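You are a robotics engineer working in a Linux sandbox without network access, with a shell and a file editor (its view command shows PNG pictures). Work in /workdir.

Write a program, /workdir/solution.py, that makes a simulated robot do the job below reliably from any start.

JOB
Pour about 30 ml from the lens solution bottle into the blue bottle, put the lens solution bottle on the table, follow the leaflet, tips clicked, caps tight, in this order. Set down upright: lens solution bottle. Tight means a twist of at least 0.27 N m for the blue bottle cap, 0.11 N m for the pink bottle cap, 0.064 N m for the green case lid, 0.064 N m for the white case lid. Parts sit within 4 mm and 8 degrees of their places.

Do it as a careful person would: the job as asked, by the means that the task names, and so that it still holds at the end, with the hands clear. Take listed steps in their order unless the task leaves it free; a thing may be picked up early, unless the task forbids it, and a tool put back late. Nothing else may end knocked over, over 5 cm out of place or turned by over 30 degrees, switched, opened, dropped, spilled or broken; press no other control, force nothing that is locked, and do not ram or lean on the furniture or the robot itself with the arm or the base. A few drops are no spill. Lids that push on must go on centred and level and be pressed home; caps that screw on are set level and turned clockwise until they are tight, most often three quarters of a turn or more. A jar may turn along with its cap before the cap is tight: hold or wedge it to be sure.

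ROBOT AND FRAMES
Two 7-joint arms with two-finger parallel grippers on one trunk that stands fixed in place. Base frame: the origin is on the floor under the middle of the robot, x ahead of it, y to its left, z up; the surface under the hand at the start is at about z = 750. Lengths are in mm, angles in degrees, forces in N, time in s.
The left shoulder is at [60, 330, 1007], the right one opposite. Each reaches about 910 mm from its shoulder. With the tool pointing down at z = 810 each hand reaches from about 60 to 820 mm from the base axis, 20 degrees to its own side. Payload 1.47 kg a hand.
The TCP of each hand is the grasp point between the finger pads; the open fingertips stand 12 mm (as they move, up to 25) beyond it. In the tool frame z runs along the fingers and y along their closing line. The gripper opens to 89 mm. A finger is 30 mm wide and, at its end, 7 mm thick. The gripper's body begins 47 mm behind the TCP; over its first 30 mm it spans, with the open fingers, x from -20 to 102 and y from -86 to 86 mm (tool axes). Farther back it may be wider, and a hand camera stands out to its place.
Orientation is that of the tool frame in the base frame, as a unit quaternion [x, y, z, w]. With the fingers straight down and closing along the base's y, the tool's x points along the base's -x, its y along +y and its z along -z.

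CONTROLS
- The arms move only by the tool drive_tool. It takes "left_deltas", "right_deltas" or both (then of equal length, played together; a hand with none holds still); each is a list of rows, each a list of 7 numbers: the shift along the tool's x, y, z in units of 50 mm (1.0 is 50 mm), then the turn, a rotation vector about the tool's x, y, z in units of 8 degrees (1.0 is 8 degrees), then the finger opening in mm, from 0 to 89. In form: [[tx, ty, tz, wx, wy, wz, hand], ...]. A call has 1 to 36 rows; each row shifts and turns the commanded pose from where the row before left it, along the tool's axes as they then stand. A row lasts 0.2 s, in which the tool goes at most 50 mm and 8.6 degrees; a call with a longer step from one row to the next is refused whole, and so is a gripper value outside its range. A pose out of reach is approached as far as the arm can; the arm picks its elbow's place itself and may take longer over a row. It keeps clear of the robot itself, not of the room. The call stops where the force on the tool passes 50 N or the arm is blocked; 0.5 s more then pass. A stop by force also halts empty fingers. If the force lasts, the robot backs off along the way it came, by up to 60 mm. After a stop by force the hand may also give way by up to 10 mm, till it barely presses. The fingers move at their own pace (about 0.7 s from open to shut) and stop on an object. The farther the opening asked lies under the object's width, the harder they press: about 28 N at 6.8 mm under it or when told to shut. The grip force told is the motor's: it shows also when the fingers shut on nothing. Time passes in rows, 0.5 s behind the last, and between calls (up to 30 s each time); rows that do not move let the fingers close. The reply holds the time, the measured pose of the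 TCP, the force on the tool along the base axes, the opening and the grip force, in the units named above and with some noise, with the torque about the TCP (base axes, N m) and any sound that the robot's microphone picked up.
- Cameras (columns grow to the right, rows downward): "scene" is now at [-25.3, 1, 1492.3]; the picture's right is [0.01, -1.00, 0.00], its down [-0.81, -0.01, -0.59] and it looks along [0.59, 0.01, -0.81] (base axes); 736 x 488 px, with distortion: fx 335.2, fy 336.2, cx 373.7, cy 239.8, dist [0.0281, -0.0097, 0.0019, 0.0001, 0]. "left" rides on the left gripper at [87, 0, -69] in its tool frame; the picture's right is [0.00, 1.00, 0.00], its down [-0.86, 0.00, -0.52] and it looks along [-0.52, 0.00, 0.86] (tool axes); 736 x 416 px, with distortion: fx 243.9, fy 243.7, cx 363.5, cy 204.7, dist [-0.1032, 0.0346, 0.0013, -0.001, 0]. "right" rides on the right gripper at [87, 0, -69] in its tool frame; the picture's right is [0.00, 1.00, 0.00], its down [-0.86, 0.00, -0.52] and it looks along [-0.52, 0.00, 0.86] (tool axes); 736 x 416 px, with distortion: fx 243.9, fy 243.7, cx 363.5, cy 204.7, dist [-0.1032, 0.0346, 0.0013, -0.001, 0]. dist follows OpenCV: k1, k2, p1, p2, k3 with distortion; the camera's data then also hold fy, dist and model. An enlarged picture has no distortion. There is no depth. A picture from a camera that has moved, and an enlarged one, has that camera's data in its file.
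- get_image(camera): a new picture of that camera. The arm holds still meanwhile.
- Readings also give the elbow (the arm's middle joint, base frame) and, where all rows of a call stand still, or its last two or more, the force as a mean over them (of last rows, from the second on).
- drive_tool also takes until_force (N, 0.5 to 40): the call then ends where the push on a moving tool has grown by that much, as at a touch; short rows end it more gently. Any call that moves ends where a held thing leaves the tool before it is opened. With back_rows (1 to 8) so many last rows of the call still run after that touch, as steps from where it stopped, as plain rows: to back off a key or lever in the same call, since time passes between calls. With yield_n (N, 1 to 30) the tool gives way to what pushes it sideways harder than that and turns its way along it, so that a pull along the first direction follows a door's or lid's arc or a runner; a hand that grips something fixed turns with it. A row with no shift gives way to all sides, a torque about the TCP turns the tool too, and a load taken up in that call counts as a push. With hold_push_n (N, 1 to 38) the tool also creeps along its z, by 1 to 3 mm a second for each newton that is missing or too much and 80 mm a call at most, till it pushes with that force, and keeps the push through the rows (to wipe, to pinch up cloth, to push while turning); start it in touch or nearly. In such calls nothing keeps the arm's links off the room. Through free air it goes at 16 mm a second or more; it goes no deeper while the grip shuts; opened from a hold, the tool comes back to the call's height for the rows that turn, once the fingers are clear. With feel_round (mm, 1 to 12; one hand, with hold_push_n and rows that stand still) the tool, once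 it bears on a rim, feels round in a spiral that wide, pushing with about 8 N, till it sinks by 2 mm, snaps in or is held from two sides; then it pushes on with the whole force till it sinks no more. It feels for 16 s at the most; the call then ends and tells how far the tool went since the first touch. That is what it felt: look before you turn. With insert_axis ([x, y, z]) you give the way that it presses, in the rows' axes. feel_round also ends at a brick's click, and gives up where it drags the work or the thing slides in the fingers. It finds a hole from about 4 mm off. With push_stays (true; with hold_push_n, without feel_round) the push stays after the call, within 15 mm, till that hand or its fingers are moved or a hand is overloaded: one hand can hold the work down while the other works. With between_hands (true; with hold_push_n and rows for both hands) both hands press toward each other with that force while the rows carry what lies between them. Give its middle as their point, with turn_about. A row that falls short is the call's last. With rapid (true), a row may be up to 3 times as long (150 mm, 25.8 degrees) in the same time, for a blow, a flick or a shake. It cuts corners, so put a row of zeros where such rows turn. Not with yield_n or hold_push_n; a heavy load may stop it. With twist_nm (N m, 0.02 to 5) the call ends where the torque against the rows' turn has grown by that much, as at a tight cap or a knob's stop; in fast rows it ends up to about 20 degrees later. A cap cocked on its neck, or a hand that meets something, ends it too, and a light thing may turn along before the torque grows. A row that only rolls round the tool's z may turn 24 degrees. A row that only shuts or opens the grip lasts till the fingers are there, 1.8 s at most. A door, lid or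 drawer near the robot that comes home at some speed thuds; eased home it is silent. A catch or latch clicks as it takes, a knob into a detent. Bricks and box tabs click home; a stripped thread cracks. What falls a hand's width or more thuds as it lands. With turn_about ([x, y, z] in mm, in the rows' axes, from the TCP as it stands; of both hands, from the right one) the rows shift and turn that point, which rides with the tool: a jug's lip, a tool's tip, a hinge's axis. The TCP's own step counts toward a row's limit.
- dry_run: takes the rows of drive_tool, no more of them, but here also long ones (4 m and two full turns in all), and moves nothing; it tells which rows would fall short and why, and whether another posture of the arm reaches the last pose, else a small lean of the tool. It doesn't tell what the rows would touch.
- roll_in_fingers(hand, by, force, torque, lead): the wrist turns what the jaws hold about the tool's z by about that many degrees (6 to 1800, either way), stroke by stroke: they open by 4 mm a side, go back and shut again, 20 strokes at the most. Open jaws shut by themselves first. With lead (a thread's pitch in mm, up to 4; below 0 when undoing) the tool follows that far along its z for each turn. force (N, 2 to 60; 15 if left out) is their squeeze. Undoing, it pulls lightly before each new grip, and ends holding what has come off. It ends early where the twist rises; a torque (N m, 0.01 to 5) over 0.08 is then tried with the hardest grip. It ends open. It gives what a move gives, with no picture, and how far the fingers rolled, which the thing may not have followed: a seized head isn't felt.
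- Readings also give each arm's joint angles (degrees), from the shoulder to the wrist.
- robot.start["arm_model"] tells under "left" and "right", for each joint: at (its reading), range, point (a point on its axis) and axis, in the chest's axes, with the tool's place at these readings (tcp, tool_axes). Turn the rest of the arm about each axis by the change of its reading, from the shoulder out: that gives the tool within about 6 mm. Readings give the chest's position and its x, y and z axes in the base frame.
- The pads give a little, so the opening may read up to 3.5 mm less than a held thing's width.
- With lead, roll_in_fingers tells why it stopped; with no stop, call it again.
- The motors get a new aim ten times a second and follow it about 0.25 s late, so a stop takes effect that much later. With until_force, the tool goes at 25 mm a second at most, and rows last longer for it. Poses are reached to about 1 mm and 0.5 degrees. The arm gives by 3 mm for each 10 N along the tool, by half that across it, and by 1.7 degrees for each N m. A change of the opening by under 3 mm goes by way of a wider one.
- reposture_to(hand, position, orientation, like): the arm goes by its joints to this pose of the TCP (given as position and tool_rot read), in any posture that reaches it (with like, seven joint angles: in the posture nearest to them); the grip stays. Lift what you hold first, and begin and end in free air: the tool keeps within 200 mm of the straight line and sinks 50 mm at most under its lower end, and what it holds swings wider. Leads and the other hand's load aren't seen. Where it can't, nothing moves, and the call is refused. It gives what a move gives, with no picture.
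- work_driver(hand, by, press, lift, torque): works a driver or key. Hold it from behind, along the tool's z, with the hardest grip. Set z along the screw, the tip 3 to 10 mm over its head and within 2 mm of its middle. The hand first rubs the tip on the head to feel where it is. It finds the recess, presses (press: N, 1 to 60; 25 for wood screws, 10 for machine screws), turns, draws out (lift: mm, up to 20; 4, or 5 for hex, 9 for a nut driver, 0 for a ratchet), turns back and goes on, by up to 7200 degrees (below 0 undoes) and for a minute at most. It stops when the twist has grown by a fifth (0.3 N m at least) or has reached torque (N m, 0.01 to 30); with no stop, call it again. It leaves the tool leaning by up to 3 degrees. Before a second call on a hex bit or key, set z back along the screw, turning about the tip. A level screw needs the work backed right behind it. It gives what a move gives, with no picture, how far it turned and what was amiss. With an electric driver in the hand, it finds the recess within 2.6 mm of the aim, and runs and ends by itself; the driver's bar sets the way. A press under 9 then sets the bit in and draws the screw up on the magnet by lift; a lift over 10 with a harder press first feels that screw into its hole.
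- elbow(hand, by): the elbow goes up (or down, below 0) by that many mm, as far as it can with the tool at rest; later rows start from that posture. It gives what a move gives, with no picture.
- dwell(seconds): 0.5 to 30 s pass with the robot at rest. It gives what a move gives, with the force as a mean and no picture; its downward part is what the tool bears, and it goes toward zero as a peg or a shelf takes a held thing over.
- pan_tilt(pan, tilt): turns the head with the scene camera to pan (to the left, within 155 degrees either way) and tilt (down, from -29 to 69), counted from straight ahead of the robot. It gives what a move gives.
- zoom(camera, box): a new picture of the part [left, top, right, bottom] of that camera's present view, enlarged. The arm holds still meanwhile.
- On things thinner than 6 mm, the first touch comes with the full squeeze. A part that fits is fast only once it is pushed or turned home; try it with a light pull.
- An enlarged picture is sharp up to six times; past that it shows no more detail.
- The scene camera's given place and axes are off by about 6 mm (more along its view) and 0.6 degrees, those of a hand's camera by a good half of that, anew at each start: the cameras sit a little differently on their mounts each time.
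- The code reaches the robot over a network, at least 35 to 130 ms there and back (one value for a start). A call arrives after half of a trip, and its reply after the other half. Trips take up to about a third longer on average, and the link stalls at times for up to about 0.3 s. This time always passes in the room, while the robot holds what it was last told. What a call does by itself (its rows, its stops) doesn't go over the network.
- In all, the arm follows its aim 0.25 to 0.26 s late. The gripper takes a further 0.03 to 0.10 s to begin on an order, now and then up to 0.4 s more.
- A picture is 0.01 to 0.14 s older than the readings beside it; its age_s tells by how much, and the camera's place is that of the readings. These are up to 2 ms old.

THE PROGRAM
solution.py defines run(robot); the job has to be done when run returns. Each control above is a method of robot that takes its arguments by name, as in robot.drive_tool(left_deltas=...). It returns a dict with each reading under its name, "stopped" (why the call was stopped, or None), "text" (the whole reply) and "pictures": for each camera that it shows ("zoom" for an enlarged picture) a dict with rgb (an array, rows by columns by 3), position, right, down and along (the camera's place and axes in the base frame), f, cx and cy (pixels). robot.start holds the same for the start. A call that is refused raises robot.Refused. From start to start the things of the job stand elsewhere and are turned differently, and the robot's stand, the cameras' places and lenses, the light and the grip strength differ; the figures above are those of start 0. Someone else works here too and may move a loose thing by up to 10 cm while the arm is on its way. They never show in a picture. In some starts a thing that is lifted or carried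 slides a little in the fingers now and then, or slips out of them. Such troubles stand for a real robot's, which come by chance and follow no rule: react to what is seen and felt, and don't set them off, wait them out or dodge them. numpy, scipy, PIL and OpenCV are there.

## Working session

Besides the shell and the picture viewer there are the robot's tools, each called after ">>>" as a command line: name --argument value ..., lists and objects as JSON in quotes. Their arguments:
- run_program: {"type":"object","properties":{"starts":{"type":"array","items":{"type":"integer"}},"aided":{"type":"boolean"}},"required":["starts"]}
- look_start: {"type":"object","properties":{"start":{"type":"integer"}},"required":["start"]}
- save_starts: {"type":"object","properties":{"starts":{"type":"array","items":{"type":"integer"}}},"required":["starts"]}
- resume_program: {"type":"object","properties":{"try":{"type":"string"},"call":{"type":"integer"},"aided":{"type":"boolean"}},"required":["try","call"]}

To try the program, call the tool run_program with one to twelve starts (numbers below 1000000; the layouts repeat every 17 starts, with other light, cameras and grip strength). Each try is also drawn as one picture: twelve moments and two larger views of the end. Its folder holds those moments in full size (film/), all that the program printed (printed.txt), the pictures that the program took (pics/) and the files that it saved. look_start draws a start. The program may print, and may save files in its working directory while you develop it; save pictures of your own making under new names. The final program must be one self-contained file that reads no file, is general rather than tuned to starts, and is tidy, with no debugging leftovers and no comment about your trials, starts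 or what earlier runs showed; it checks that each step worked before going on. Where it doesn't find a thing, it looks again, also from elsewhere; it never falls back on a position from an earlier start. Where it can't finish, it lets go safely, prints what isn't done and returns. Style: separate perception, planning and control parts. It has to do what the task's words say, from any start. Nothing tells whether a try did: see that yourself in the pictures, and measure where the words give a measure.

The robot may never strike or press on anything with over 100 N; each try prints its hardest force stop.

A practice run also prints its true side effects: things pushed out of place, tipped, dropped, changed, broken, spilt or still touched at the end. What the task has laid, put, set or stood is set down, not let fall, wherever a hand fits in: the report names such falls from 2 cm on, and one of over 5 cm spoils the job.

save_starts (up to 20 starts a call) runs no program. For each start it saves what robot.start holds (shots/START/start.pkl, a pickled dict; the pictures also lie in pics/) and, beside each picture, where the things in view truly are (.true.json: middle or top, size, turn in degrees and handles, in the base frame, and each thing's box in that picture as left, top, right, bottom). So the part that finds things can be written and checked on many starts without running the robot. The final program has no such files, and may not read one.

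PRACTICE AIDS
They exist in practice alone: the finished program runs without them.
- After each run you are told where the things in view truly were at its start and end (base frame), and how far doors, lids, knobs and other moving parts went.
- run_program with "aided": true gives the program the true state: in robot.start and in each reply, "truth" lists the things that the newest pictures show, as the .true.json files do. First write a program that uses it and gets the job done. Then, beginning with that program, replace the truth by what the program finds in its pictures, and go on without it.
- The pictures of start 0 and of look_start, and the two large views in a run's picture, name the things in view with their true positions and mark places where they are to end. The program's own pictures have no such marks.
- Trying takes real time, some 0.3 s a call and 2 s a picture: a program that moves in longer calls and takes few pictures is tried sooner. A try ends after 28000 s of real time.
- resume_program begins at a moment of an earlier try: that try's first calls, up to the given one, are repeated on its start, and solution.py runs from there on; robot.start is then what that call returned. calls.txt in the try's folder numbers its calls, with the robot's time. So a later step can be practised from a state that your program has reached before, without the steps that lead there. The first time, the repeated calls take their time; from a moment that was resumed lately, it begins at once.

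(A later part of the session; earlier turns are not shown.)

```bash
cd /workdir && cat src/c_reach.py src/c_steps.py
```

```text
# =============================================================================
# Planning: where an arm can go
# =============================================================================

TRAVEL_HEIGHT = 970.0
ARM_LENGTH, WRIST_OFFSET, WRIST_LENGTH = 632.0, 76.0, 247.0


class Chain:
    """An arm's kinematics. Like the robot's controller, it follows the tool by the least joint motion."""

    def __init__(self, start, name):
        model, origin, axes = start["arm_model"][name], start["chest position"], np.array(start["chest axes"])
        self.name = name
        self.readings = vec(*model["at"])
        self.points = origin + np.array([*model["point"], model["tcp"]]) @ axes
        self.axes = unit(np.array(model["axis"]) @ axes)
        self.tool = (np.array(model["tool_axes"]) @ axes).T
        self.low, self.high = np.array(model["range"]).T + [[8], [-8]]
        self.low[3] = 36.0  # The elbow is straight at 23 degrees.

    def forward(self, joints):
        """Points on the joints' axes with the TCP last, the axes, and the tool's orientation."""
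        turns = rot_about(self.axes * (joints - self.readings)[:, None])
        frames = np.array(list(itertools.accumulate(turns, np.matmul)))
        links = np.einsum("nij,nj->ni", frames, np.diff(self.points, axis=0))
        points = np.cumsum(np.vstack([self.points[0], links]), axis=0)
        return points, np.einsum("nij,nj->ni", frames, self.axes), frames[-1] @ self.tool

    def track(self, joints, pose):
        """The joints that take the tool on to a nearby pose; None if it is out of reach."""
        goal = pose.R
        for _ in range(6):
            points, axes, R = self.forward(joints)
            error = np.concatenate([(pose.p - points[-1]) / 300, np.radians(R @ turn_between(R, goal))])
            if np.linalg.norm(error) < 0.004:
                return joints
            jacobian = np.vstack([np.cross(axes, points[-1] - points[:-1]).T / 300, axes.T])
            change = np.degrees(jacobian.T @ np.linalg.solve(jacobian @ jacobian.T + 1e-4 * np.eye(6), error))
            joints = joints + change * min(1.0, 30.0 / np.abs(change).max())
        return None

    def slack(self, joints):
        return np.minimum(joints - self.low, self.high - joints)

    def spheres(self, joints):
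        """Centres and radii of spheres that fill the wrist, the forearm and the upper arm."""
        points, axes, _ = self.forward(joints)
        shoulder, elbow, wrist = points[0], points[3], points[4]
        bend = wrist + 0.55 * axes[4] * (axes[4] @ (elbow - wrist))
        centres = np.vstack([wrist + np.outer((-42, 0, 42), axes[5]), np.linspace(wrist, bend, 5)[1:],
                             np.linspace(bend, elbow, 4)[1:], np.linspace(elbow, shoulder, 4)[1:]])
        return centres, np.repeat([58.0, 56.0, 62.0, 70.0], [3, 4, 3, 3])


@dataclass(frozen=True, eq=False)
class Stance:
    """An arm at a pose, with its fingers' opening and what they hold (in the tool frame)."""
    chain: Chain
    pose: Pose
    joints: np.ndarray
    width: float
    load: Thing = None

    def spheres(self):
        centres, radii = hand_spheres(round(self.width))
        if self.load:
            surface = self.load.at(self.load.shape.surface)
            centres, radii = np.vstack([centres, surface]), np.concatenate([radii, np.full(len(surface), 0.5)])
        centres = self.pose.p + centres @ self.pose.R.T
        if self.joints is None:
            return centres, radii
        arm_centres, arm_radii = self.chain.spheres(self.joints)
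        return np.vstack([centres, arm_centres]), np.concatenate([radii, arm_radii])

    def berth(self):
        """The spheres that the other arm has to stay out of; the robot wants much room round elbow and shoulder."""
        centres, radii = self.spheres()
        radii[-6:] += (8, 8, 8, 20, 20, 40)
        return centres, radii

    def facing(self, poses):
        """The same poses, their headings changed by whole turns to suit the last joint."""
        middle = np.mean([pose.heading for pose in poses])
        turns = wrap(middle, azimuth(poses[-1].p - SHOULDER[self.chain.name])) - middle
        return [pose.turned(turns) for pose in poses]

    def within_reach(self, pose):
        """A pose in the air, drawn toward the shoulder by as much as an upright hand falls short of it."""
        offset = pose.backed(WRIST_LENGTH).p - SHOULDER[self.chain.name]
        beyond = math.hypot(*offset[:2]) - WRIST_OFFSET - math.sqrt(max(ARM_LENGTH ** 2 - offset[2] ** 2, 0.0))
        return pose.shifted(-beyond * bearing(azimuth(offset))) if beyond > 0 else pose

    def along(self, path, step, turn, strict=True):
        """The stances on the way along a path; the last is None if the arm cannot follow."""
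        stance, least = self, np.minimum(self.chain.slack(self.joints) - 1.0, 0.0)
        for goal in path:
            start = stance.pose
            spin = abs(goal.heading - start.heading) + abs(goal.tilt - start.tilt)
            count = math.ceil(max(np.linalg.norm(goal.p - start.p) / step, spin / turn))
            for index in range(1, count + 1):
                pose = start.toward(goal, index / count)
                joints = self.chain.track(stance.joints, pose)
                if joints is None or (strict and np.any(self.chain.slack(joints) < least)):
                    yield None
                    return
                stance = replace(stance, pose=pose, joints=joints)
                yield stance

    def roughly_at(self, path, stride):
        """The stance at a path's end, found in long strides; None if it is out of reach."""
        end = [self, *self.along(path, stride, stride / 4, strict=False)][-1]
        return end if end and self.chain.slack(end.joints).min() > -3 else None

    def strain(self):
        """A cost that grows near the joints' limits."""
        return float(np.sum(np.maximum(1 - self.chain.slack(self.joints) / 25, 0) ** 2))


class Room:
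    """What an arm has to keep clear of: the table, things on it, the leaflet and the other arm."""

    def __init__(self, world, other, ignored=()):
        self.world, self.other = world, other.berth()
        columns = [(*shoulder[:2], 62.0, 900.0) for shoulder in SHOULDER.values()]
        if world:
            columns += [column for thing in world.others(*ignored) for column in thing.columns] + world.clutter
        self.columns = np.array(columns)

    def gaps(self, stance):
        """The least distance to each column, the table, the leaflet and the other arm."""
        centres, radii = stance.spheres()
        gaps = np.full(len(self.columns) + 3, 60.0)
        low = centres[:, 2] - radii < self.columns[:, 3].max() + 20
        if low.any():
            flat = distance.cdist(centres[low, :2], self.columns[:, :2]) - self.columns[:, 2]
            above = centres[low, 2:] - self.columns[:, 3]
            outside = np.hypot(np.maximum(flat, 0), np.maximum(above, 0))
            gaps[:-3] = (outside + np.minimum(np.maximum(flat, above), 0) - radii[low, None]).min(axis=0)
        if self.world:
            gaps[-3] = (centres[:, 2] - radii - self.world.support(centres, radii / 3)).min()
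            gaps[-2] = (self.world.off_leaflet(centres) - radii).min() - 8
        gaps[-1] = (distance.cdist(centres, self.other[0]) - radii[:, None] - self.other[1]).min() - 4
        return gaps


def crowding(gaps):
    """A cost that grows as things come close."""
    return float(np.sum(np.sort(np.maximum(1 - gaps / 20, 0) ** 2)[-8:]))


@dataclass(frozen=True, eq=False)
class Course:
    """A way (path) to the first of some working poses, the opening there, and the stance at the end."""
    path: list
    poses: list
    width: float
    end: Stance
    cost: float


def walk(stance, path, room, margin):
    """The stance at a path's end; None if it is out of reach or passes closer to something than its ends."""
    stances = [stance, *stance.along(path, 20.0, 8.0)]
    if stances[-1] is None:
        return None
    needed = np.minimum(np.minimum(room.gaps(stance), np.maximum(room.gaps(stances[-1]), 1.0)) - 0.5, margin)
    return stances[-1] if all(np.all(room.gaps(between) >= needed) for between in stances) else None


def route(stance, goal, level, detour):
    """Up, over and down. An empty hand travels hanging from its wrist; a detour leads round the shoulder."""
    up, over = (stance.within_reach(pose.at_height(level)) if pose.p[2] < level else pose for pose in (stance.pose, goal))
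    first, last = up, over
    if not stance.load:
        first, last = (stance.within_reach(Pose(at_height(pose.backed(200).p, pose.p[2]), pose.heading)) for pose in (up, over))
    middle = first.toward(last, 0.5)
    middle = middle.shifted(detour * bearing(azimuth(middle.backed(200).p - SHOULDER[stance.chain.name])))
    return [up, first, *[middle][:detour], last, over, goal]


def courses(stance, options, room, lowest=TRAVEL_HEIGHT, **at_work):
    """The options (cost, working poses) that the arm can carry out, the most promising first.

    at_work: the opening or load that the hand has at the working poses, if they are not its present ones.
    """
    working, ranked = replace(stance, **at_work), []
    attempt = room.world.attempt if room.world else 0
    chance = np.random.default_rng(attempt)
    for cost, poses in options:
        if all(room.gaps(replace(working, pose=pose, joints=None)).min() > 0 for pose in poses[::-1]):
            poses = stance.facing(poses)
            if len(poses) > 1 and np.linalg.norm(stance.within_reach(poses[0]).p - poses[0].p) < 20:
                poses[0] = stance.within_reach(poses[0])
            first = working.roughly_at(route(stance, poses[0], lowest, 60)[2:], 240.0 if len(options) > 8 else 40.0)
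            keys = [first, *first.along(poses[1:], 200.0, 60.0)] if first else [None]
            gaps = keys[-1] and np.min([room.gaps(key) for key in keys], axis=0)
            if keys[-1] and gaps.min() > 0:
                cost += crowding(gaps) + first.strain() + keys[-1].strain() + chance.uniform(0, 0.3 * attempt)
                ranked.append((cost + abs(poses[0].heading - stance.pose.heading) / 1000, poses, first))
    for cost, poses, first in sorted(ranked, key=lambda entry: entry[0]):
        for detour, rise in itertools.product((0, 90, 180), (0, 45, 110, 180)) if walk(first, poses, room, 0.5) else ():
            path = route(stance, poses[0], lowest + rise, detour)
            there = walk(stance, path, room, 10.0)
            end = there and walk(replace(there, **at_work), poses, room, 0.5)
            if end:
                yield Course(path, poses, end.width, end, cost)
                break


def best_course(*arguments, **options):
    return next(courses(*arguments, **options), None)


# =============================================================================
# Planning: the poses for each kind of step
# =============================================================================

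PARKED = {name: Pose(vec(250, 560 * side, 1150), 0.0) for name, side in SIDE.items()}
PARKED_JOINTS = vec(-50, -32, 0, 116, 0, 96, -50)
SIDE_GRIP = (70,)
ANY_GRIP = (0, -12, 12, -22, 22)


@dataclass(frozen=True)
class Grip:
    """Where on its axis a part is held, the opening before, during and after the hold, and the point on the pads.

    That point lies inset from the fingertips' end, and aside from their middle, away from the camera.
    """
    height: float
    approach: float
    held: float
    release: float
    inset: float = 0.0
    aside: float = 0.0


GRIPS = {BOTTLE: Grip(34, 48, 34.8, 44), TIP: Grip(12, 28, 10.5, 22), CAP: Grip(14, 45, 31.8, 39),
         LID: Grip(5, 42, 30.7, 35), CASE: Grip(10, 75, 62.8, 70), LENS_BOTTLE: Grip(72, OPEN, 65.2, OPEN, 13.5)}
FALLEN_GRIPS = {BOTTLE: Grip(40, 52, 34.8, 44, 7, 0), TIP: Grip(8.4, 38, 23, 32, 4.5, 10),
                CAP: Grip(20, 48, 31.8, 39, 5, 3), LID: Grip(6.5, 44, 30.7, 37, 4, 8)}


def grip_for(thing):
    return (FALLEN_GRIPS if thing.fallen else GRIPS)[thing.shape]


def grasp_pose(thing, heading, tilt=0.0):
    """A fallen part is gripped with its top toward the camera, so that tilting the hand stands it up."""
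    grip = grip_for(thing)
    if thing.fallen and thing.lean < 170:
        heading = wrap(azimuth(thing.R[:, 2]), heading)
    if not thing.shape.round:
        heading = thing.yaw + 90 + 180 * round((heading - thing.yaw - 90) / 180)
    height = grip.height + (0.0 if grip.inset else abs(tilt) / 6)
    return pose_with(vec(-grip.aside, 0, finger_reach(grip.held) - grip.inset), thing.at(height * UP), heading, tilt)


def before_grasp(thing, pose):
    if thing.shape is LENS_BOTTLE:
        return pose.backed(75)
    return pose.raised(thing.shape.height - grip_for(thing).height + 35)


def headings_for(thing):
    if thing.fallen and thing.lean < 170:
        return (azimuth(thing.R[:, 2]),)
    return range(0, 360, 10) if thing.shape.round else (thing.yaw - 90, thing.yaw + 90)


def righting_tilts(thing):
    """Tilts for gripping a fallen part, first those that leave the hand most room to turn it upright."""
    grip, angles = grip_for(thing), np.radians(np.arange(max(55 - thing.lean, -30), 12, 3))
    corner = (15 + grip.aside * np.sign(-angles)) * np.abs(np.sin(angles)) + grip.inset * np.cos(angles)
    room = thing.at(grip.height * UP)[2] - thing.lowest - 2.0
    return np.degrees(angles[corner <= max(room, corner.min())])


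def upright_tilt(load):
    """The hand's tilt at which the held part is upright."""
    return wrap(math.degrees(math.atan2(load.R[0, 2], -load.R[2, 2])), 90.0)


def pose_holding(load, target, heading, lean=0.0):
    """The pose in which a held part stands at a target, upright or leaning on an edge."""
    tilt = upright_tilt(load) - lean
    if not load.shape.round:
        heading = wrap(target.yaw - azimuth(Pose(load.p, 0.0, tilt).R @ load.R[:, 0]), heading)
    pose = pose_with(load.p, target.p, heading, tilt)
    return pose.raised(target.p[2] - load.carried(pose.p, pose.R).lowest) if lean else pose


def carrying_height(stance, world):
    """The lowest height of the TCP at which a load passes over the loose parts."""
    tops = [thing.top[2] for thing in world.others("lens bottle", *world.seated)] + [world.things["caddy"].top[2]]
    return stance.pose.p[2] - stance.load.carried(stance.pose.p, stance.pose.R).lowest + max(tops) + 14


def pick_courses(stance, thing, room, tilts):
    """Ways to take a part; each ends with the part lifted."""
    grip, tilts = grip_for(thing), righting_tilts(thing) if thing.fallen else tilts
    poses = [grasp_pose(thing, heading, tilt) for heading in headings_for(thing) for tilt in tilts]
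    across = max(0.0, -SIDE[stance.chain.name] * thing.p[1]) / 300
    options = [(across + abs(pose.tilt - tilts[0]) / (3 if thing.fallen else 10), [before_grasp(thing, pose), pose])
               for pose in poses]
    for course in courses(replace(stance, width=grip.approach), options, room):
        pose = course.end.pose
        holding = replace(course.end, width=grip.held, load=thing.seen_from(pose.p, pose.R))
        lifted = list(holding.along([pose.raised(30)], 30.0, 8.0))[-1]
        if lifted:
            yield replace(course, end=lifted)


def release_width(stance):
    return max(GRIPS[stance.load.shape].release, stance.width + 8 * (stance.load.shape is TIP))


def put_course(stance, target, depth, room):
    """A way to bring the held part over a target, to lower it there and to let go.

    A part that was gripped lying is left leaning by as much as the hand cannot tilt so near the table.
    """
    load, options = stance.load, []
    leans = [0.0] if load.shape is LENS_BOTTLE else {max(upright_tilt(load) - most, 0.0) for most in range(48, 76, 4)}
    for heading, lean in itertools.product(range(0, 360, 10) if load.shape.round else [0], leans):
        pose = pose_holding(load, target, heading, lean)
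        options.append((lean / 3, [pose.raised(depth + 35), pose.raised(depth), pose]))
    return best_course(stance, options, room, carrying_height(stance, room.world), load=None, width=release_width(stance))


def transfer(stances, thing, targets, depth, world, tilts=(0,)):
    """The best way for one arm to take a part to the first of some targets that can be reached: (pick, target)."""
    rooms = {name: Room(world, other_arm(stances, name), [thing.name]) for name in stances}
    picks = [pick for name, stance in stances.items()
             for pick in itertools.islice(pick_courses(stance, thing, rooms[name], tilts), 1 if thing.shape.round else 2)]
    for target in targets if picks else ():
        found = [(pick, put_course(pick.end, target, depth, rooms[pick.end.chain.name])) for pick in picks]
        found = [(pick.cost + put.cost, pick) for pick, put in found if put]
        if found:
            return min(found, key=lambda entry: entry[0])[1], target
    return None, None


def other_arm(stances, name):
    return next(stance for key, stance in stances.items() if key != name)


def standing_places(thing, world, near, room=None, count=12):
    """The part standing on free spots, well apart, near a wished place."""
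    on_board, chosen = thing.shape is not LENS_BOTTLE, []
    for spot in free_spots(world, near, room or thing.shape.radius + 18, on_board, thing.name):
        if len(chosen) < count and all(flat_distance(spot, other) > 30 for other in chosen):
            chosen.append(spot)
    yaws = [0.0] if thing.shape.round else [world.things["caddy"].yaw + turn for turn in (0, 90, 180)]
    return [Thing.named(thing.name, spot, rot_z(yaw)) for spot in chosen for yaw in yaws]


def resting_places(thing, world):
    """Where to put down a held part: the lens bottle on the bare table, anything else on the board close by."""
    if thing.shape is LENS_BOTTLE:
        return standing_places(thing, world, world.board.at(vec(230, 410, 0)))
    return standing_places(thing, world, thing.p, thing.shape.radius + 30) + standing_places(thing, world, thing.p)


# ----- Caps and lids

def holding_pose(bottle, heading, tilt):
    return pose_with(vec(0, 0, 14), bottle.at(46 * UP), heading, tilt)


def turning_pose(thing, heading):
    return grasp_pose(thing, heading).raised(2.0 if thing.shape is CAP else 0.0)


def turning_course(stance, thing, room, spans):
    """A way to a cap or lid and the widest clockwise stroke for which there is room."""
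    options = []
    for span, heading in itertools.product(spans, range(0, 360, 6 if min(spans) > 30 else 3)):
        start = turning_pose(thing, heading)
        stroke = [start.turned(-angle) for angle in np.linspace(0, span, 2 + span // 25)]
        options.append((120 / span, [before_grasp(thing, start), *stroke]))
    return best_course(stance, options, room, width=GRIPS[thing.shape].release + 1)


def capping_courses(stances, cap, bottle, world):
    """A way for one arm to hold the bottle from the side and for the other to turn its cap: (hold, turn)."""
    found = []
    for name, stance in stances.items():
        turner = other_arm(stances, name)
        if not turning_course(turner, cap, Room(world, stance, [cap.name]), [36]):
            continue
        poses = [holding_pose(bottle, heading, tilt) for heading in range(0, 360, 8) for tilt in (70, 76, 82)]
        options = [(abs(pose.tilt - 76) / 20 + abs(wrap(pose.heading + 90 * SIDE[name])) / 120, [pose.backed(55), pose])
                   for pose in poses]
        holds = courses(replace(stance, width=48), options, Room(world, turner, [bottle.name, cap.name]))
        for hold in itertools.islice(holds, 12):
            turn = turning_course(turner, cap, Room(world, replace(hold.end, width=35), [cap.name]), [36, 60, 90])
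            found += [(hold.cost + turn.cost, hold, turn)] if turn else []
            if len(found) % 3 == 0 and turn:
                break
    return min(found, key=lambda entry: entry[0])[1:] if found else (None, None)


def lid_course(stances, lid, world):
    found = [turning_course(stance, lid, Room(world, other_arm(stances, name), [lid.name]), [12, 18, 24, 36])
             for name, stance in stances.items()]
    return min(filter(None, found), key=lambda course: course.cost, default=None)


# ----- Pouring

LIP_PATH = ((0, -70, 170), (45, -20, 80), (62, -4, 35), (70, -1, 17), (76, -1, 7.5), (79, -1, 6), (81, -2.5, 6))


def pouring_pose(load, mouth, heading, lean):
    """The pose in which the held bottle leans by so much, its lip on LIP_PATH: (lean, past the mouth, over it)."""
    leans, past, over = np.transpose(LIP_PATH)
    place = mouth + np.interp(lean, leans, past) * bearing(heading) + np.interp(lean, leans, over) * UP
    lip = load.top + 11.0 * np.cross(load.R[:, 2], (0, 1, 0))
    return pose_with(lip, place, heading, upright_tilt(load) - lean)


def in_sight(pose, point, width, obstacles):
    """Whether the hand's camera has a clear view, so wide, of a point."""
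    columns = np.array([column for thing in obstacles for column in thing.columns])
    sight = np.linspace(point, pose.p + pose.R @ CAMERA_PLACE, 30)
    near = distance.cdist(sight[:, :2], columns[:, :2]) < columns[:, 2] + width / 2
    return not np.any(near & (sight[:, 2:] < columns[:, 3] + 4))


def watching_course(stance, bottle, heading, world, room):
    """A way to a pose from which the level in the bottle and the lip over it can be seen."""
    options = []
    for side, angle, length in itertools.product((-1, 1), range(40, 131, 10), (220, 260, 300)):
        pose = pose_looking_at(bottle.at(50 * UP), length, heading + side * angle, CAMERA_TILT - 62)
        if in_sight(pose, bottle.at(22 * UP), 40, world.others(bottle.name, "lens bottle")):
            options.append((abs(angle - 85) / 40 + (length - 220) / 100, [pose]))
    return best_course(replace(stance, width=OPEN), options, room)


def pouring_courses(stance, watcher, bottle, world):
    """A way for the hand with the lens bottle to pour and for the other to watch: (pour, watch)."""
    options = [(0, [pouring_pose(stance.load, bottle.top, heading, lean) for lean in (0, 22, 45, 62, 70, 76, 88)])
               for heading in range(0, 360, 10)]
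    room, found = Room(world, watcher, ["lens bottle"]), []
    for pour in itertools.islice(courses(stance, options, room, carrying_height(stance, world)), 10):
        watch = watching_course(watcher, bottle, pour.end.pose.heading, world, Room(world, pour.end, ["lens bottle"]))
        if watch and walk(pour.end, pour.poses[::-1], Room(world, watch.end, ["lens bottle"]), 0.5):
            found.append((pour.cost + watch.cost, pour, watch))
        if len(found) == 3:
            break
    return min(found, key=lambda entry: entry[0])[1:] if found else (None, None)


def pouring_places(pick, stances, world):
    """Where the blue bottle could be filled: where it stands, if that will do, and free spots on the board."""
    bottle, watcher = world.things["blue bottle"], other_arm(stances, pick.end.chain.name)
    for place in [bottle, *standing_places(bottle, world, vec(450, 120, 0), count=20)]:
        if pouring_courses(pick.end, watcher, place, replace(world, things={**world.things, bottle.name: place}))[0]:
            yield place


# ----- Looking

def survey_poses(name, attempt):
    """Views from above, from the hand's own side across the table; they differ from one attempt to the next."""
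    offset = 45 * min(attempt, 1) * bearing(137 * attempt)
    return [pose_looking_at(vec(x, SIDE[name] * y, 780) + offset, 400, 0.0) for x, y in ((400, 420), (470, 150), (380, -130))]


def calibration_options(name, caddy):
    """For each of several very different views of the caddy, the poses that come near it."""
    ahead = azimuth(caddy.p - SHOULDER[name])
    for turn, tilt in ((-90, 5), (-35, 50), (0, 20), (35, 50), (90, 5)):
        yield [(abs(aside) / 20 + abs(lean) / 10 + (length - 270) / 60,
                [pose_looking_at(caddy.top, length, ahead + turn + aside, tilt + lean)])
               for aside in (-40, -20, 0, 20, 40) for lean in (-10, 0, 15) for length in (270, 330)]


def viewing_course(stances, thing, world):
    """A way for one of the hands to a clear view of a part."""
    taller = [other for other in world.others(thing.name) if other.top[2] > thing.top[2] + 9]
    poses = [pose_looking_at(thing.middle, 150 + thing.shape.height, heading, 0.0) for heading in range(0, 360, 30)]
    options = [(0 if not taller or in_sight(pose, thing.middle, 2 * thing.shape.radius, taller) else 2, [pose])
               for pose in poses]
    found = [best_course(stance, options, Room(world, other_arm(stances, name))) for name, stance in stances.items()]
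    return min(filter(None, found), key=lambda course: course.cost, default=None)
```

```bash
cd /workdir && cat src/d_arm.py src/e_handling.py
```

```text
# =============================================================================
# Control: one arm
# =============================================================================

class Setback(Exception):
    """A step did not work out; the caller may look again and repeat it."""


class Arm:
    """Drives one arm along poses and keeps track of what it has been told."""

    MAX_ROWS = 36

    def __init__(self, robot, name):
        self.robot, self.name = robot, name
        self.read(robot.start)
        self.opening = min(OPEN, self.width)
        roll = SIDE[name] * robot.start[name + "_joint angles"][6]
        self.aim = self.measured(azimuth(self.p - SHOULDER[name]) + roll)
        self.told_p, self.told_R, self.doubt = self.p, self.R, 0.5

    def read(self, reply):
        prefix = self.name + "_"
        self.reply = reply
        self.p = np.array(reply[prefix + "position"], float)
        self.R = Rotation.from_quat(reply[prefix + "tool_rot"]).as_matrix()
        self.width, self.joints = reply[prefix + "width"], vec(*reply[prefix + "joint angles"])
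        self.force = np.array(reply.get(prefix + "mean force", reply[prefix + "wrist_force"]), float)
        self.moment = np.array(reply[prefix + "moment"], float)

    def measured(self, heading_near):
        heading = wrap(azimuth(self.R[:, 1]) + 90.0, heading_near)
        tilt = math.degrees(math.atan2(self.R[:, 2] @ bearing(heading), -self.R[2, 2]))
        return Pose(self.p, heading, tilt)

    def rows(self, path, speed, turn, opening, ease=True):
        """The rows that lead along a path of poses, gently at each leg's ends."""
        rows, last, p, R = [], self.aim, self.told_p, self.told_R
        last = replace(last, p=p)
        for goal in path:
            spin = abs(goal.heading - last.heading) + abs(goal.tilt - last.tilt)
            spin += np.linalg.norm(turn_between(R, last.R))
            count = math.ceil(max(np.linalg.norm(goal.p - last.p) / speed, spin / turn, goal is path[-1]))
            shares = np.ones(count)
            if ease and count > 1:
                shares = np.concatenate([[0.35], np.ones(count - 1), [0.5, 0.15]])
            for share in np.cumsum(shares) / shares.sum():
                pose = last.toward(goal, share)
                rows.append([*(R.T @ (pose.p - p) / 50), *(turn_between(R, pose.R) / 8), opening])
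                p, R = pose.p, pose.R
            last = goal
        return [[float(value) for value in row] for row in rows]

    def shortfall(self, path):
        """Why the arm could not follow this path, or None if it can."""
        rows = self.rows(path, 150.0, 30.0, self.opening, ease=False)
        if len(rows) > self.MAX_ROWS:
            rows = self.rows(path, 400.0, 80.0, self.opening, ease=False)
        text = self.robot.dry_run(**{self.name + "_deltas": rows})["text"]
        return None if "every row is in reach" in text else text

    def drive(self, rows, **options):
        """Plays rows; tells whether all of them ran."""
        for first in range(0, len(rows), self.MAX_ROWS):
            self.read(self.robot.drive_tool(**{self.name + "_deltas": rows[first:first + self.MAX_ROWS]}, **options))
            if self.reply["stopped"] or "out of reach" in self.reply["text"]:
                self.forget_aim()
                return False
        return True

    def complaint(self):
        short = [line for line in self.reply["text"].splitlines() if "out of reach" in line]
        return self.reply["stopped"] or " ".join(short)

    def forget_aim(self):
        self.aim = self.measured(self.aim.heading)
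        self.told_p, self.told_R, self.doubt = self.p, self.R, 4.0

    def follow(self, path, speed=40.0, turn=7.5, opening=None, ease=True, **options):
        """Moves along a path; tells whether it got to the end."""
        if opening is not None:
            self.opening = opening
        rows = self.rows(path, speed, turn, self.opening, ease)
        self.aim = path[-1]
        self.told_p, self.told_R = self.aim.p, self.aim.R
        if not self.drive(rows, **options):
            return False
        if np.linalg.norm(self.force) < 5.0:
            self.learn_aim(0.3 + (50 * np.linalg.norm(rows[-1][:3]) / 6) ** 2)
        return True

    def learn_aim(self, noise):
        """In free air the tool scatters about the commanded pose, which shows where that is."""
        gain = self.doubt / (self.doubt + noise)
        self.told_p = self.told_p + gain * (self.p - self.told_p)
        self.told_R = self.told_R @ rot_about(gain * turn_between(self.told_R, self.R))
        self.doubt = (1 - gain) * self.doubt + 0.02

    def move(self, *path, **options):
        if not self.follow(list(path), **options):
            raise Setback(f"the {self.name} arm was held up: {self.complaint()}")

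    def settle(self, pose, within=0.4, tries=6):
        """Repeats small corrections, as the joints stick and slip, till the tool is at the pose."""
        for attempt in range(tries):
            error = pose.p - self.p
            if np.linalg.norm(error[:2]) < within and abs(error[2]) < 1.0:
                return
            self.move(pose.shifted(np.clip(0.6 * error, -0.6, 0.6) * (attempt > 0)), speed=3.0)

    def touch(self, goal, force, speed=1.0):
        """Moves slowly toward a pose; tells whether something was met on the way."""
        start = self.aim
        if self.follow([goal], speed=speed, ease=False, until_force=force):
            return False
        if not self.reply["stopped"]:
            raise Setback(f"the {self.name} arm cannot reach")
        line = unit(goal.p - start.p)
        self.aim = replace(goal, p=start.p + line * (line @ (self.p - start.p)))
        self.told_p, self.told_R, self.doubt = self.aim.p, self.aim.R, 0.3
        return True

    def hold_still(self, count=3, **options):
        return self.drive([[0.0] * 6 + [float(self.opening)]] * count, **options)

    def grip(self, opening):
        self.opening = opening
        self.hold_still(2)
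        return self.width


class Hand(Arm):
    """An arm with its camera and with the part that it holds (load, in the tool frame)."""

    def __init__(self, robot, name):
        super().__init__(robot, name)
        self.chain, self.camera = Chain(robot.start, name), Camera()
        self.first_view, self.first_p, self.first_R = View(robot.start["pictures"][name], self.camera), self.p, self.R
        self.load, self.load_width, self.load_look = None, 0.0, None
        self.at_rest = True

    @property
    def stance(self):
        return Stance(self.chain, self.aim, self.joints, min(self.width, OPEN), self.load)

    @property
    def held(self):
        return self.load.carried(self.p, self.R)

    def drive(self, rows, **options):
        done, self.at_rest = super().drive(rows, **options), False
        if self.load and (self.width < self.load_width - 5 or "left the tool" in self.reply["text"]):
            name, self.load = self.load.name, None
            raise Setback(f"the {name} slipped out of the fingers")
        return done

    def rest(self):
        if not self.at_rest:
            self.read(self.robot.dwell(seconds=0.5))
            self.at_rest = True

    def view_of(self, picture):
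        """The camera is placed by the tool's readings, so that what it sees suits the arm."""
        turn = self.R @ self.first_R.T
        place = dict(zip(("right", "down", "along"), self.first_view.given_axes @ turn.T),
                     position=self.p + turn @ (self.first_view.given_eye - self.first_p))
        centres, radii = hand_spheres(round(min(self.width, OPEN)))
        return View({**picture, **place}, self.camera, (self.p + centres @ self.R.T, radii))

    def glance(self):
        self.rest()
        return self.view_of(self.robot.get_image(camera=self.name)["pictures"][self.name])

    def look(self, point, radius):
        """An enlarged picture of what lies round a point."""
        self.rest()
        as_at_first = self.first_p + self.first_R @ self.R.T @ (point - self.p)
        centre, half = self.first_view.project(as_at_first), radius / self.first_view.pixel_size(as_at_first)
        box = np.clip([centre - half * vec(1.3, 1), centre + half * vec(1.3, 1)], 0, self.first_view.rgb.shape[1::-1])
        if np.min(box[1] - box[0]) < 12:
            raise Setback(f"the {self.name} camera cannot see the place")
        return self.view_of(self.robot.zoom(camera=self.name, box=box.ravel().tolist())["pictures"]["zoom"])

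    def travel(self, path, **options):
        """A longer move, checked with the robot beforehand and slower with a bottle in the hand."""
        reason = self.shortfall(path)
        if reason:
            raise Setback(reason)
        if self.load and self.load.shape in (BOTTLE, LENS_BOTTLE):
            options.update(speed=24.0, turn=6.0)
        self.move(*path, **options)

    def untwist(self):
        """Takes the arm from free air to its parking pose in its usual posture."""
        if np.abs(self.joints - PARKED_JOINTS).max() > 10:
            pose = PARKED[self.name]
            self.read(self.robot.reposture_to(hand=self.name, position=pose.p.tolist(), like=PARKED_JOINTS.tolist(),
                                              orientation=Rotation.from_matrix(pose.R).as_quat().tolist()))
            self.aim, self.at_rest = pose, False
            self.told_p, self.told_R, self.doubt = pose.p, pose.R, 2.0
            if self.reply["stopped"]:
                self.forget_aim()
                raise Setback(f"the {self.name} arm was held up: {self.complaint()}")


# =============================================================================
# Control: looking, taking and putting down with two hands
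# =============================================================================

class Handling:
    """The two hands, what they know of the world, and the moves that all steps are made of."""

    def __init__(self, robot):
        self.robot = robot
        self.hands = {name: Hand(robot, name) for name in SIDE}
        self.world = None

    def other(self, hand):
        return next(other for other in self.hands.values() if other is not hand)

    def stances(self):
        return {name: hand.stance for name, hand in self.hands.items()}

    def room(self, hand, *ignored):
        return Room(self.world, self.other(hand).stance, ignored)

    def thing(self, name):
        if name not in self.world.things:
            raise Setback(f"the {name} was not found")
        return self.world.things[name]

    # ----- Moving

    def start_course(self, course):
        """Takes the course's hand to its first working pose."""
        if course is None:
            raise Setback("no arm has a clear way")
        hand = self.hands[course.end.chain.name]
        hand.travel(course.path, opening=None if hand.load else course.width)
        return hand

    def go(self, hand, pose, *ignored):
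        lowest = carrying_height(hand.stance, self.world) if hand.load else TRAVEL_HEIGHT
        self.start_course(best_course(hand.stance, [(0, [pose])], self.room(hand, *ignored), lowest))

    def check_way(self, hand, path, *ignored):
        if not walk(hand.stance, path, self.room(hand, *ignored), 0.5):
            raise Setback(f"there is no room for the {hand.name} hand")

    def park(self, hand):
        """Takes an empty hand out of the way; where no straight path will do, it rises and goes by its joints."""
        if flat_distance(hand.p, PARKED[hand.name].p) > 20:
            course = best_course(hand.stance, [(0, [PARKED[hand.name]])], self.room(hand))
            if course and not hand.shortfall(course.path):
                hand.move(*course.path)
            else:
                hand.follow([hand.stance.within_reach(hand.aim.at_height(max(hand.p[2], 1100.0)))], speed=20.0)
        hand.untwist()
        if hand.opening != OPEN:
            hand.grip(OPEN)

    def park_empty_hands(self):
        for hand in sorted(self.hands.values(), key=lambda hand: -hand.p[2]):
            if not hand.load:
                self.park(hand)

    # ----- Looking

    def survey(self, attempt):
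        """Looks over the whole table and finds the parts that are neither held nor seated."""
        views = []
        for hand in self.hands.values():
            own = [hand.glance().without([hand.held])] if hand.load else []
            for pose in () if hand.load else survey_poses(hand.name, attempt):
                course = best_course(hand.stance, [(0, [pose])], self.room(hand), pose.p[2])
                if course:
                    own.append(self.start_course(course).glance())
            for view in own:
                view.hide_spheres(*self.other(hand).stance.spheres())
            if not self.world:
                hand.camera.board_colour = board_colour(own)
            if not hand.load:
                self.park(hand)
            views += own
        world = self.world or find_workplace(views)
        if world.board.match < 0.2:
            raise Setback("the work board was not found")
        held = [hand.load.name for hand in self.hands.values() if hand.load]
        find_parts([name for name in PARTS if name not in (*held, *world.seated)], views, world)
        if not self.world:
            world.clutter = find_clutter(world)
        self.world = world

    def calibrate_camera(self, hand):
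        caddy, views = self.thing("caddy"), []
        for options in calibration_options(hand.name, caddy):
            course = best_course(hand.stance, options, self.room(hand))
            if course:
                views.append(unobstructed(self.start_course(course).look(caddy.top, 95), caddy, self.world.others()))
        self.park(hand)
        camera = copy.copy(hand.camera)
        caddy = calibrate(hand.camera, views, caddy) if len(views) > 2 else replace(caddy, match=0.0)
        if caddy.match < 0.5 or min(refine(caddy, [view], reach=1.0).match for view in views) < 0.4:
            hand.camera.shift, hand.camera.twist = camera.shift, camera.twist
            self.world.update(replace(self.thing("caddy"), match=0.0))
            raise Setback("the views of the caddy do not agree")
        self.world.update(caddy)

    def locate(self, hand, name, reach):
        """Takes a close look at a part where it was last seen."""
        thing = self.thing(name)
        view = hand.look(thing.middle, max(1.2 * thing.shape.radius, 0.55 * thing.shape.height) + reach + 5)
        view.hide_spheres(*self.other(hand).stance.spheres())
        view = unobstructed(view, thing, self.world.others(name) + [hand.held for hand in self.hands.values() if hand.load])
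        if thing.shape.rests and name not in self.world.seated and reach > 4:
            found = locate_loose(thing, view, reach, self.world)
        else:
            found = locate(thing, view, reach)
        if found.match < (0.35 if thing.shape in (BOTTLE, LENS_BOTTLE) else 0.55):
            self.world.update(replace(thing, match=0.0))
            raise Setback(f"the {name} is not where it was")
        return self.world.update(found)

    def inspect(self, name):
        """Sends a hand to take a close look at a part."""
        hand = self.start_course(viewing_course(self.stances(), self.thing(name), self.world))
        found = self.locate(hand, name, 6)
        self.park(hand)
        return found

    def view_of_load(self, hand):
        held = hand.held
        return hand.look(held.middle - 4 * UP, max(held.shape.radius, 0.5 * held.shape.height) + 16)

    def check_load(self, hand):
        """Looks at the held part and notes how it has slid in the fingers; tells whether that could be made out."""
        if hand.load.shape is LENS_BOTTLE:
            view = hand.glance()
            seen = track_glass(hand.held, view, hand.R).seen_from(hand.p, hand.R)
            if seen.match > 0.5 and np.any(np.abs(seen.top - hand.load.top) > (1.6, 9.0, 3.0)):
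                hand.load = seen
            return seen.match > 0.5
        view = self.view_of_load(hand)
        seen = slid_down(hand.load_look.carried(hand.p, hand.R), view).seen_from(hand.p, hand.R)
        slide, clear = seen.p - hand.load_look.p, seen.match > 0.6 * hand.load_look.match
        if clear and np.linalg.norm(slide) > 1.0:
            hand.load, hand.load_look = hand.load.moved(slide), hand.load_look.moved(slide)
        return clear

    def require_firm_hold(self, hand):
        if not self.check_load(hand) and self.world.attempt < 4:
            raise Setback(f"the {hand.load.name} has shifted in the fingers")

    # ----- Taking and putting down

    def take(self, course, name):
        """Picks up a part along a planned course; returns the hand."""
        hand, expected = self.start_course(course), self.thing(name)
        heading, tilt = course.end.pose.heading, course.end.pose.tilt
        thing = self.locate(hand, name, 18)
        if abs(thing.lean - expected.lean) > 20:
            raise Setback(f"the {name} does not rest as it seemed to")
        pose = grasp_pose(thing, heading, tilt)
        before = hand.stance.within_reach(before_grasp(thing, pose))
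        self.check_way(hand, [before, pose], name)
        hand.move(before, speed=15.0)
        try:
            if hand.touch(pose, 6.0, speed=5.0):
                raise Setback(f"the fingers met something at the {name}")
            if thing.shape is not LENS_BOTTLE and not thing.fallen:
                thing = self.locate(hand, name, 4)
            pose = grasp_pose(thing, heading, tilt)
            hand.settle(pose, within=0.7)
            self.close_on(hand, thing)
        except Setback:
            hand.move(before, speed=10.0)
            raise
        load = thing.seen_from(hand.p, hand.R)
        hand.load, hand.load_width = load.moved(-load.at(grip_for(thing).height * UP) * (0, 1, 0)), hand.width
        del self.world.things[name]
        if thing.shape is not LENS_BOTTLE:
            view = self.view_of_load(hand)
            hand.load_look = as_first_held(hand.held, view).seen_from(hand.p, hand.R)
        hand.move(pose.raised(30), speed=8.0)
        return hand

    def close_on(self, hand, thing):
        opening = hand.opening
        if abs(hand.grip(0.0) - grip_for(thing).held) > 3.0:
            hand.grip(opening)
            raise Setback(f"the fingers did not close on the {thing.name}")

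    def let_go(self, hand, thing):
        """Opens the fingers and draws them clear of the part, which now stands as given."""
        width = release_width(hand.stance)
        hand.load = None
        self.world.update(thing)
        hand.grip(width)
        hand.move(hand.stance.within_reach(before_grasp(thing, hand.aim)), speed=10.0)

    def put_down(self, hand, targets):
        """Stands the held part on the first of some free places that the hand can reach."""
        self.check_load(hand)
        for target in targets:
            course = put_course(hand.stance, target, 0.0, self.room(hand))
            if course:
                break
        else:
            raise Setback(f"there is no place for the {hand.load.name}")
        self.start_course(course)
        if not hand.touch(course.poses[-1].raised(-12), 3.0, speed=3.0):
            hand.move(course.poses[0], speed=8.0)
            raise Setback(f"the {target.name} did not meet the table")
        if hand.held.lowest > target.p[2] + 5 and self.check_load(hand) and hand.held.lowest > target.p[2] + 5:
            hand.move(course.poses[0], speed=8.0)
            raise Setback(f"something is in the way under the {target.name}")
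        reach = 8 + min(hand.held.lean, 14)
        self.let_go(hand, replace(target, p=at_height(hand.held.middle, target.p[2]), match=1.0))
        self.locate(hand, target.name, reach)

    def move_part(self, name, targets, tilts=ANY_GRIP):
        course, target = transfer(self.stances(), self.thing(name), targets, 0.0, self.world, tilts)
        hand = self.take(course, name)
        self.put_down(hand, [target, *targets])
        self.park(hand)

    def stand_up(self, name):
        """Stands a fallen part on its foot; what the hand cannot turn in one go takes another round."""
        for _ in range(4):
            if not self.thing(name).fallen:
                return
            self.move_part(name, resting_places(self.thing(name), self.world))
        raise Setback(f"the {name} does not stay upright")
```

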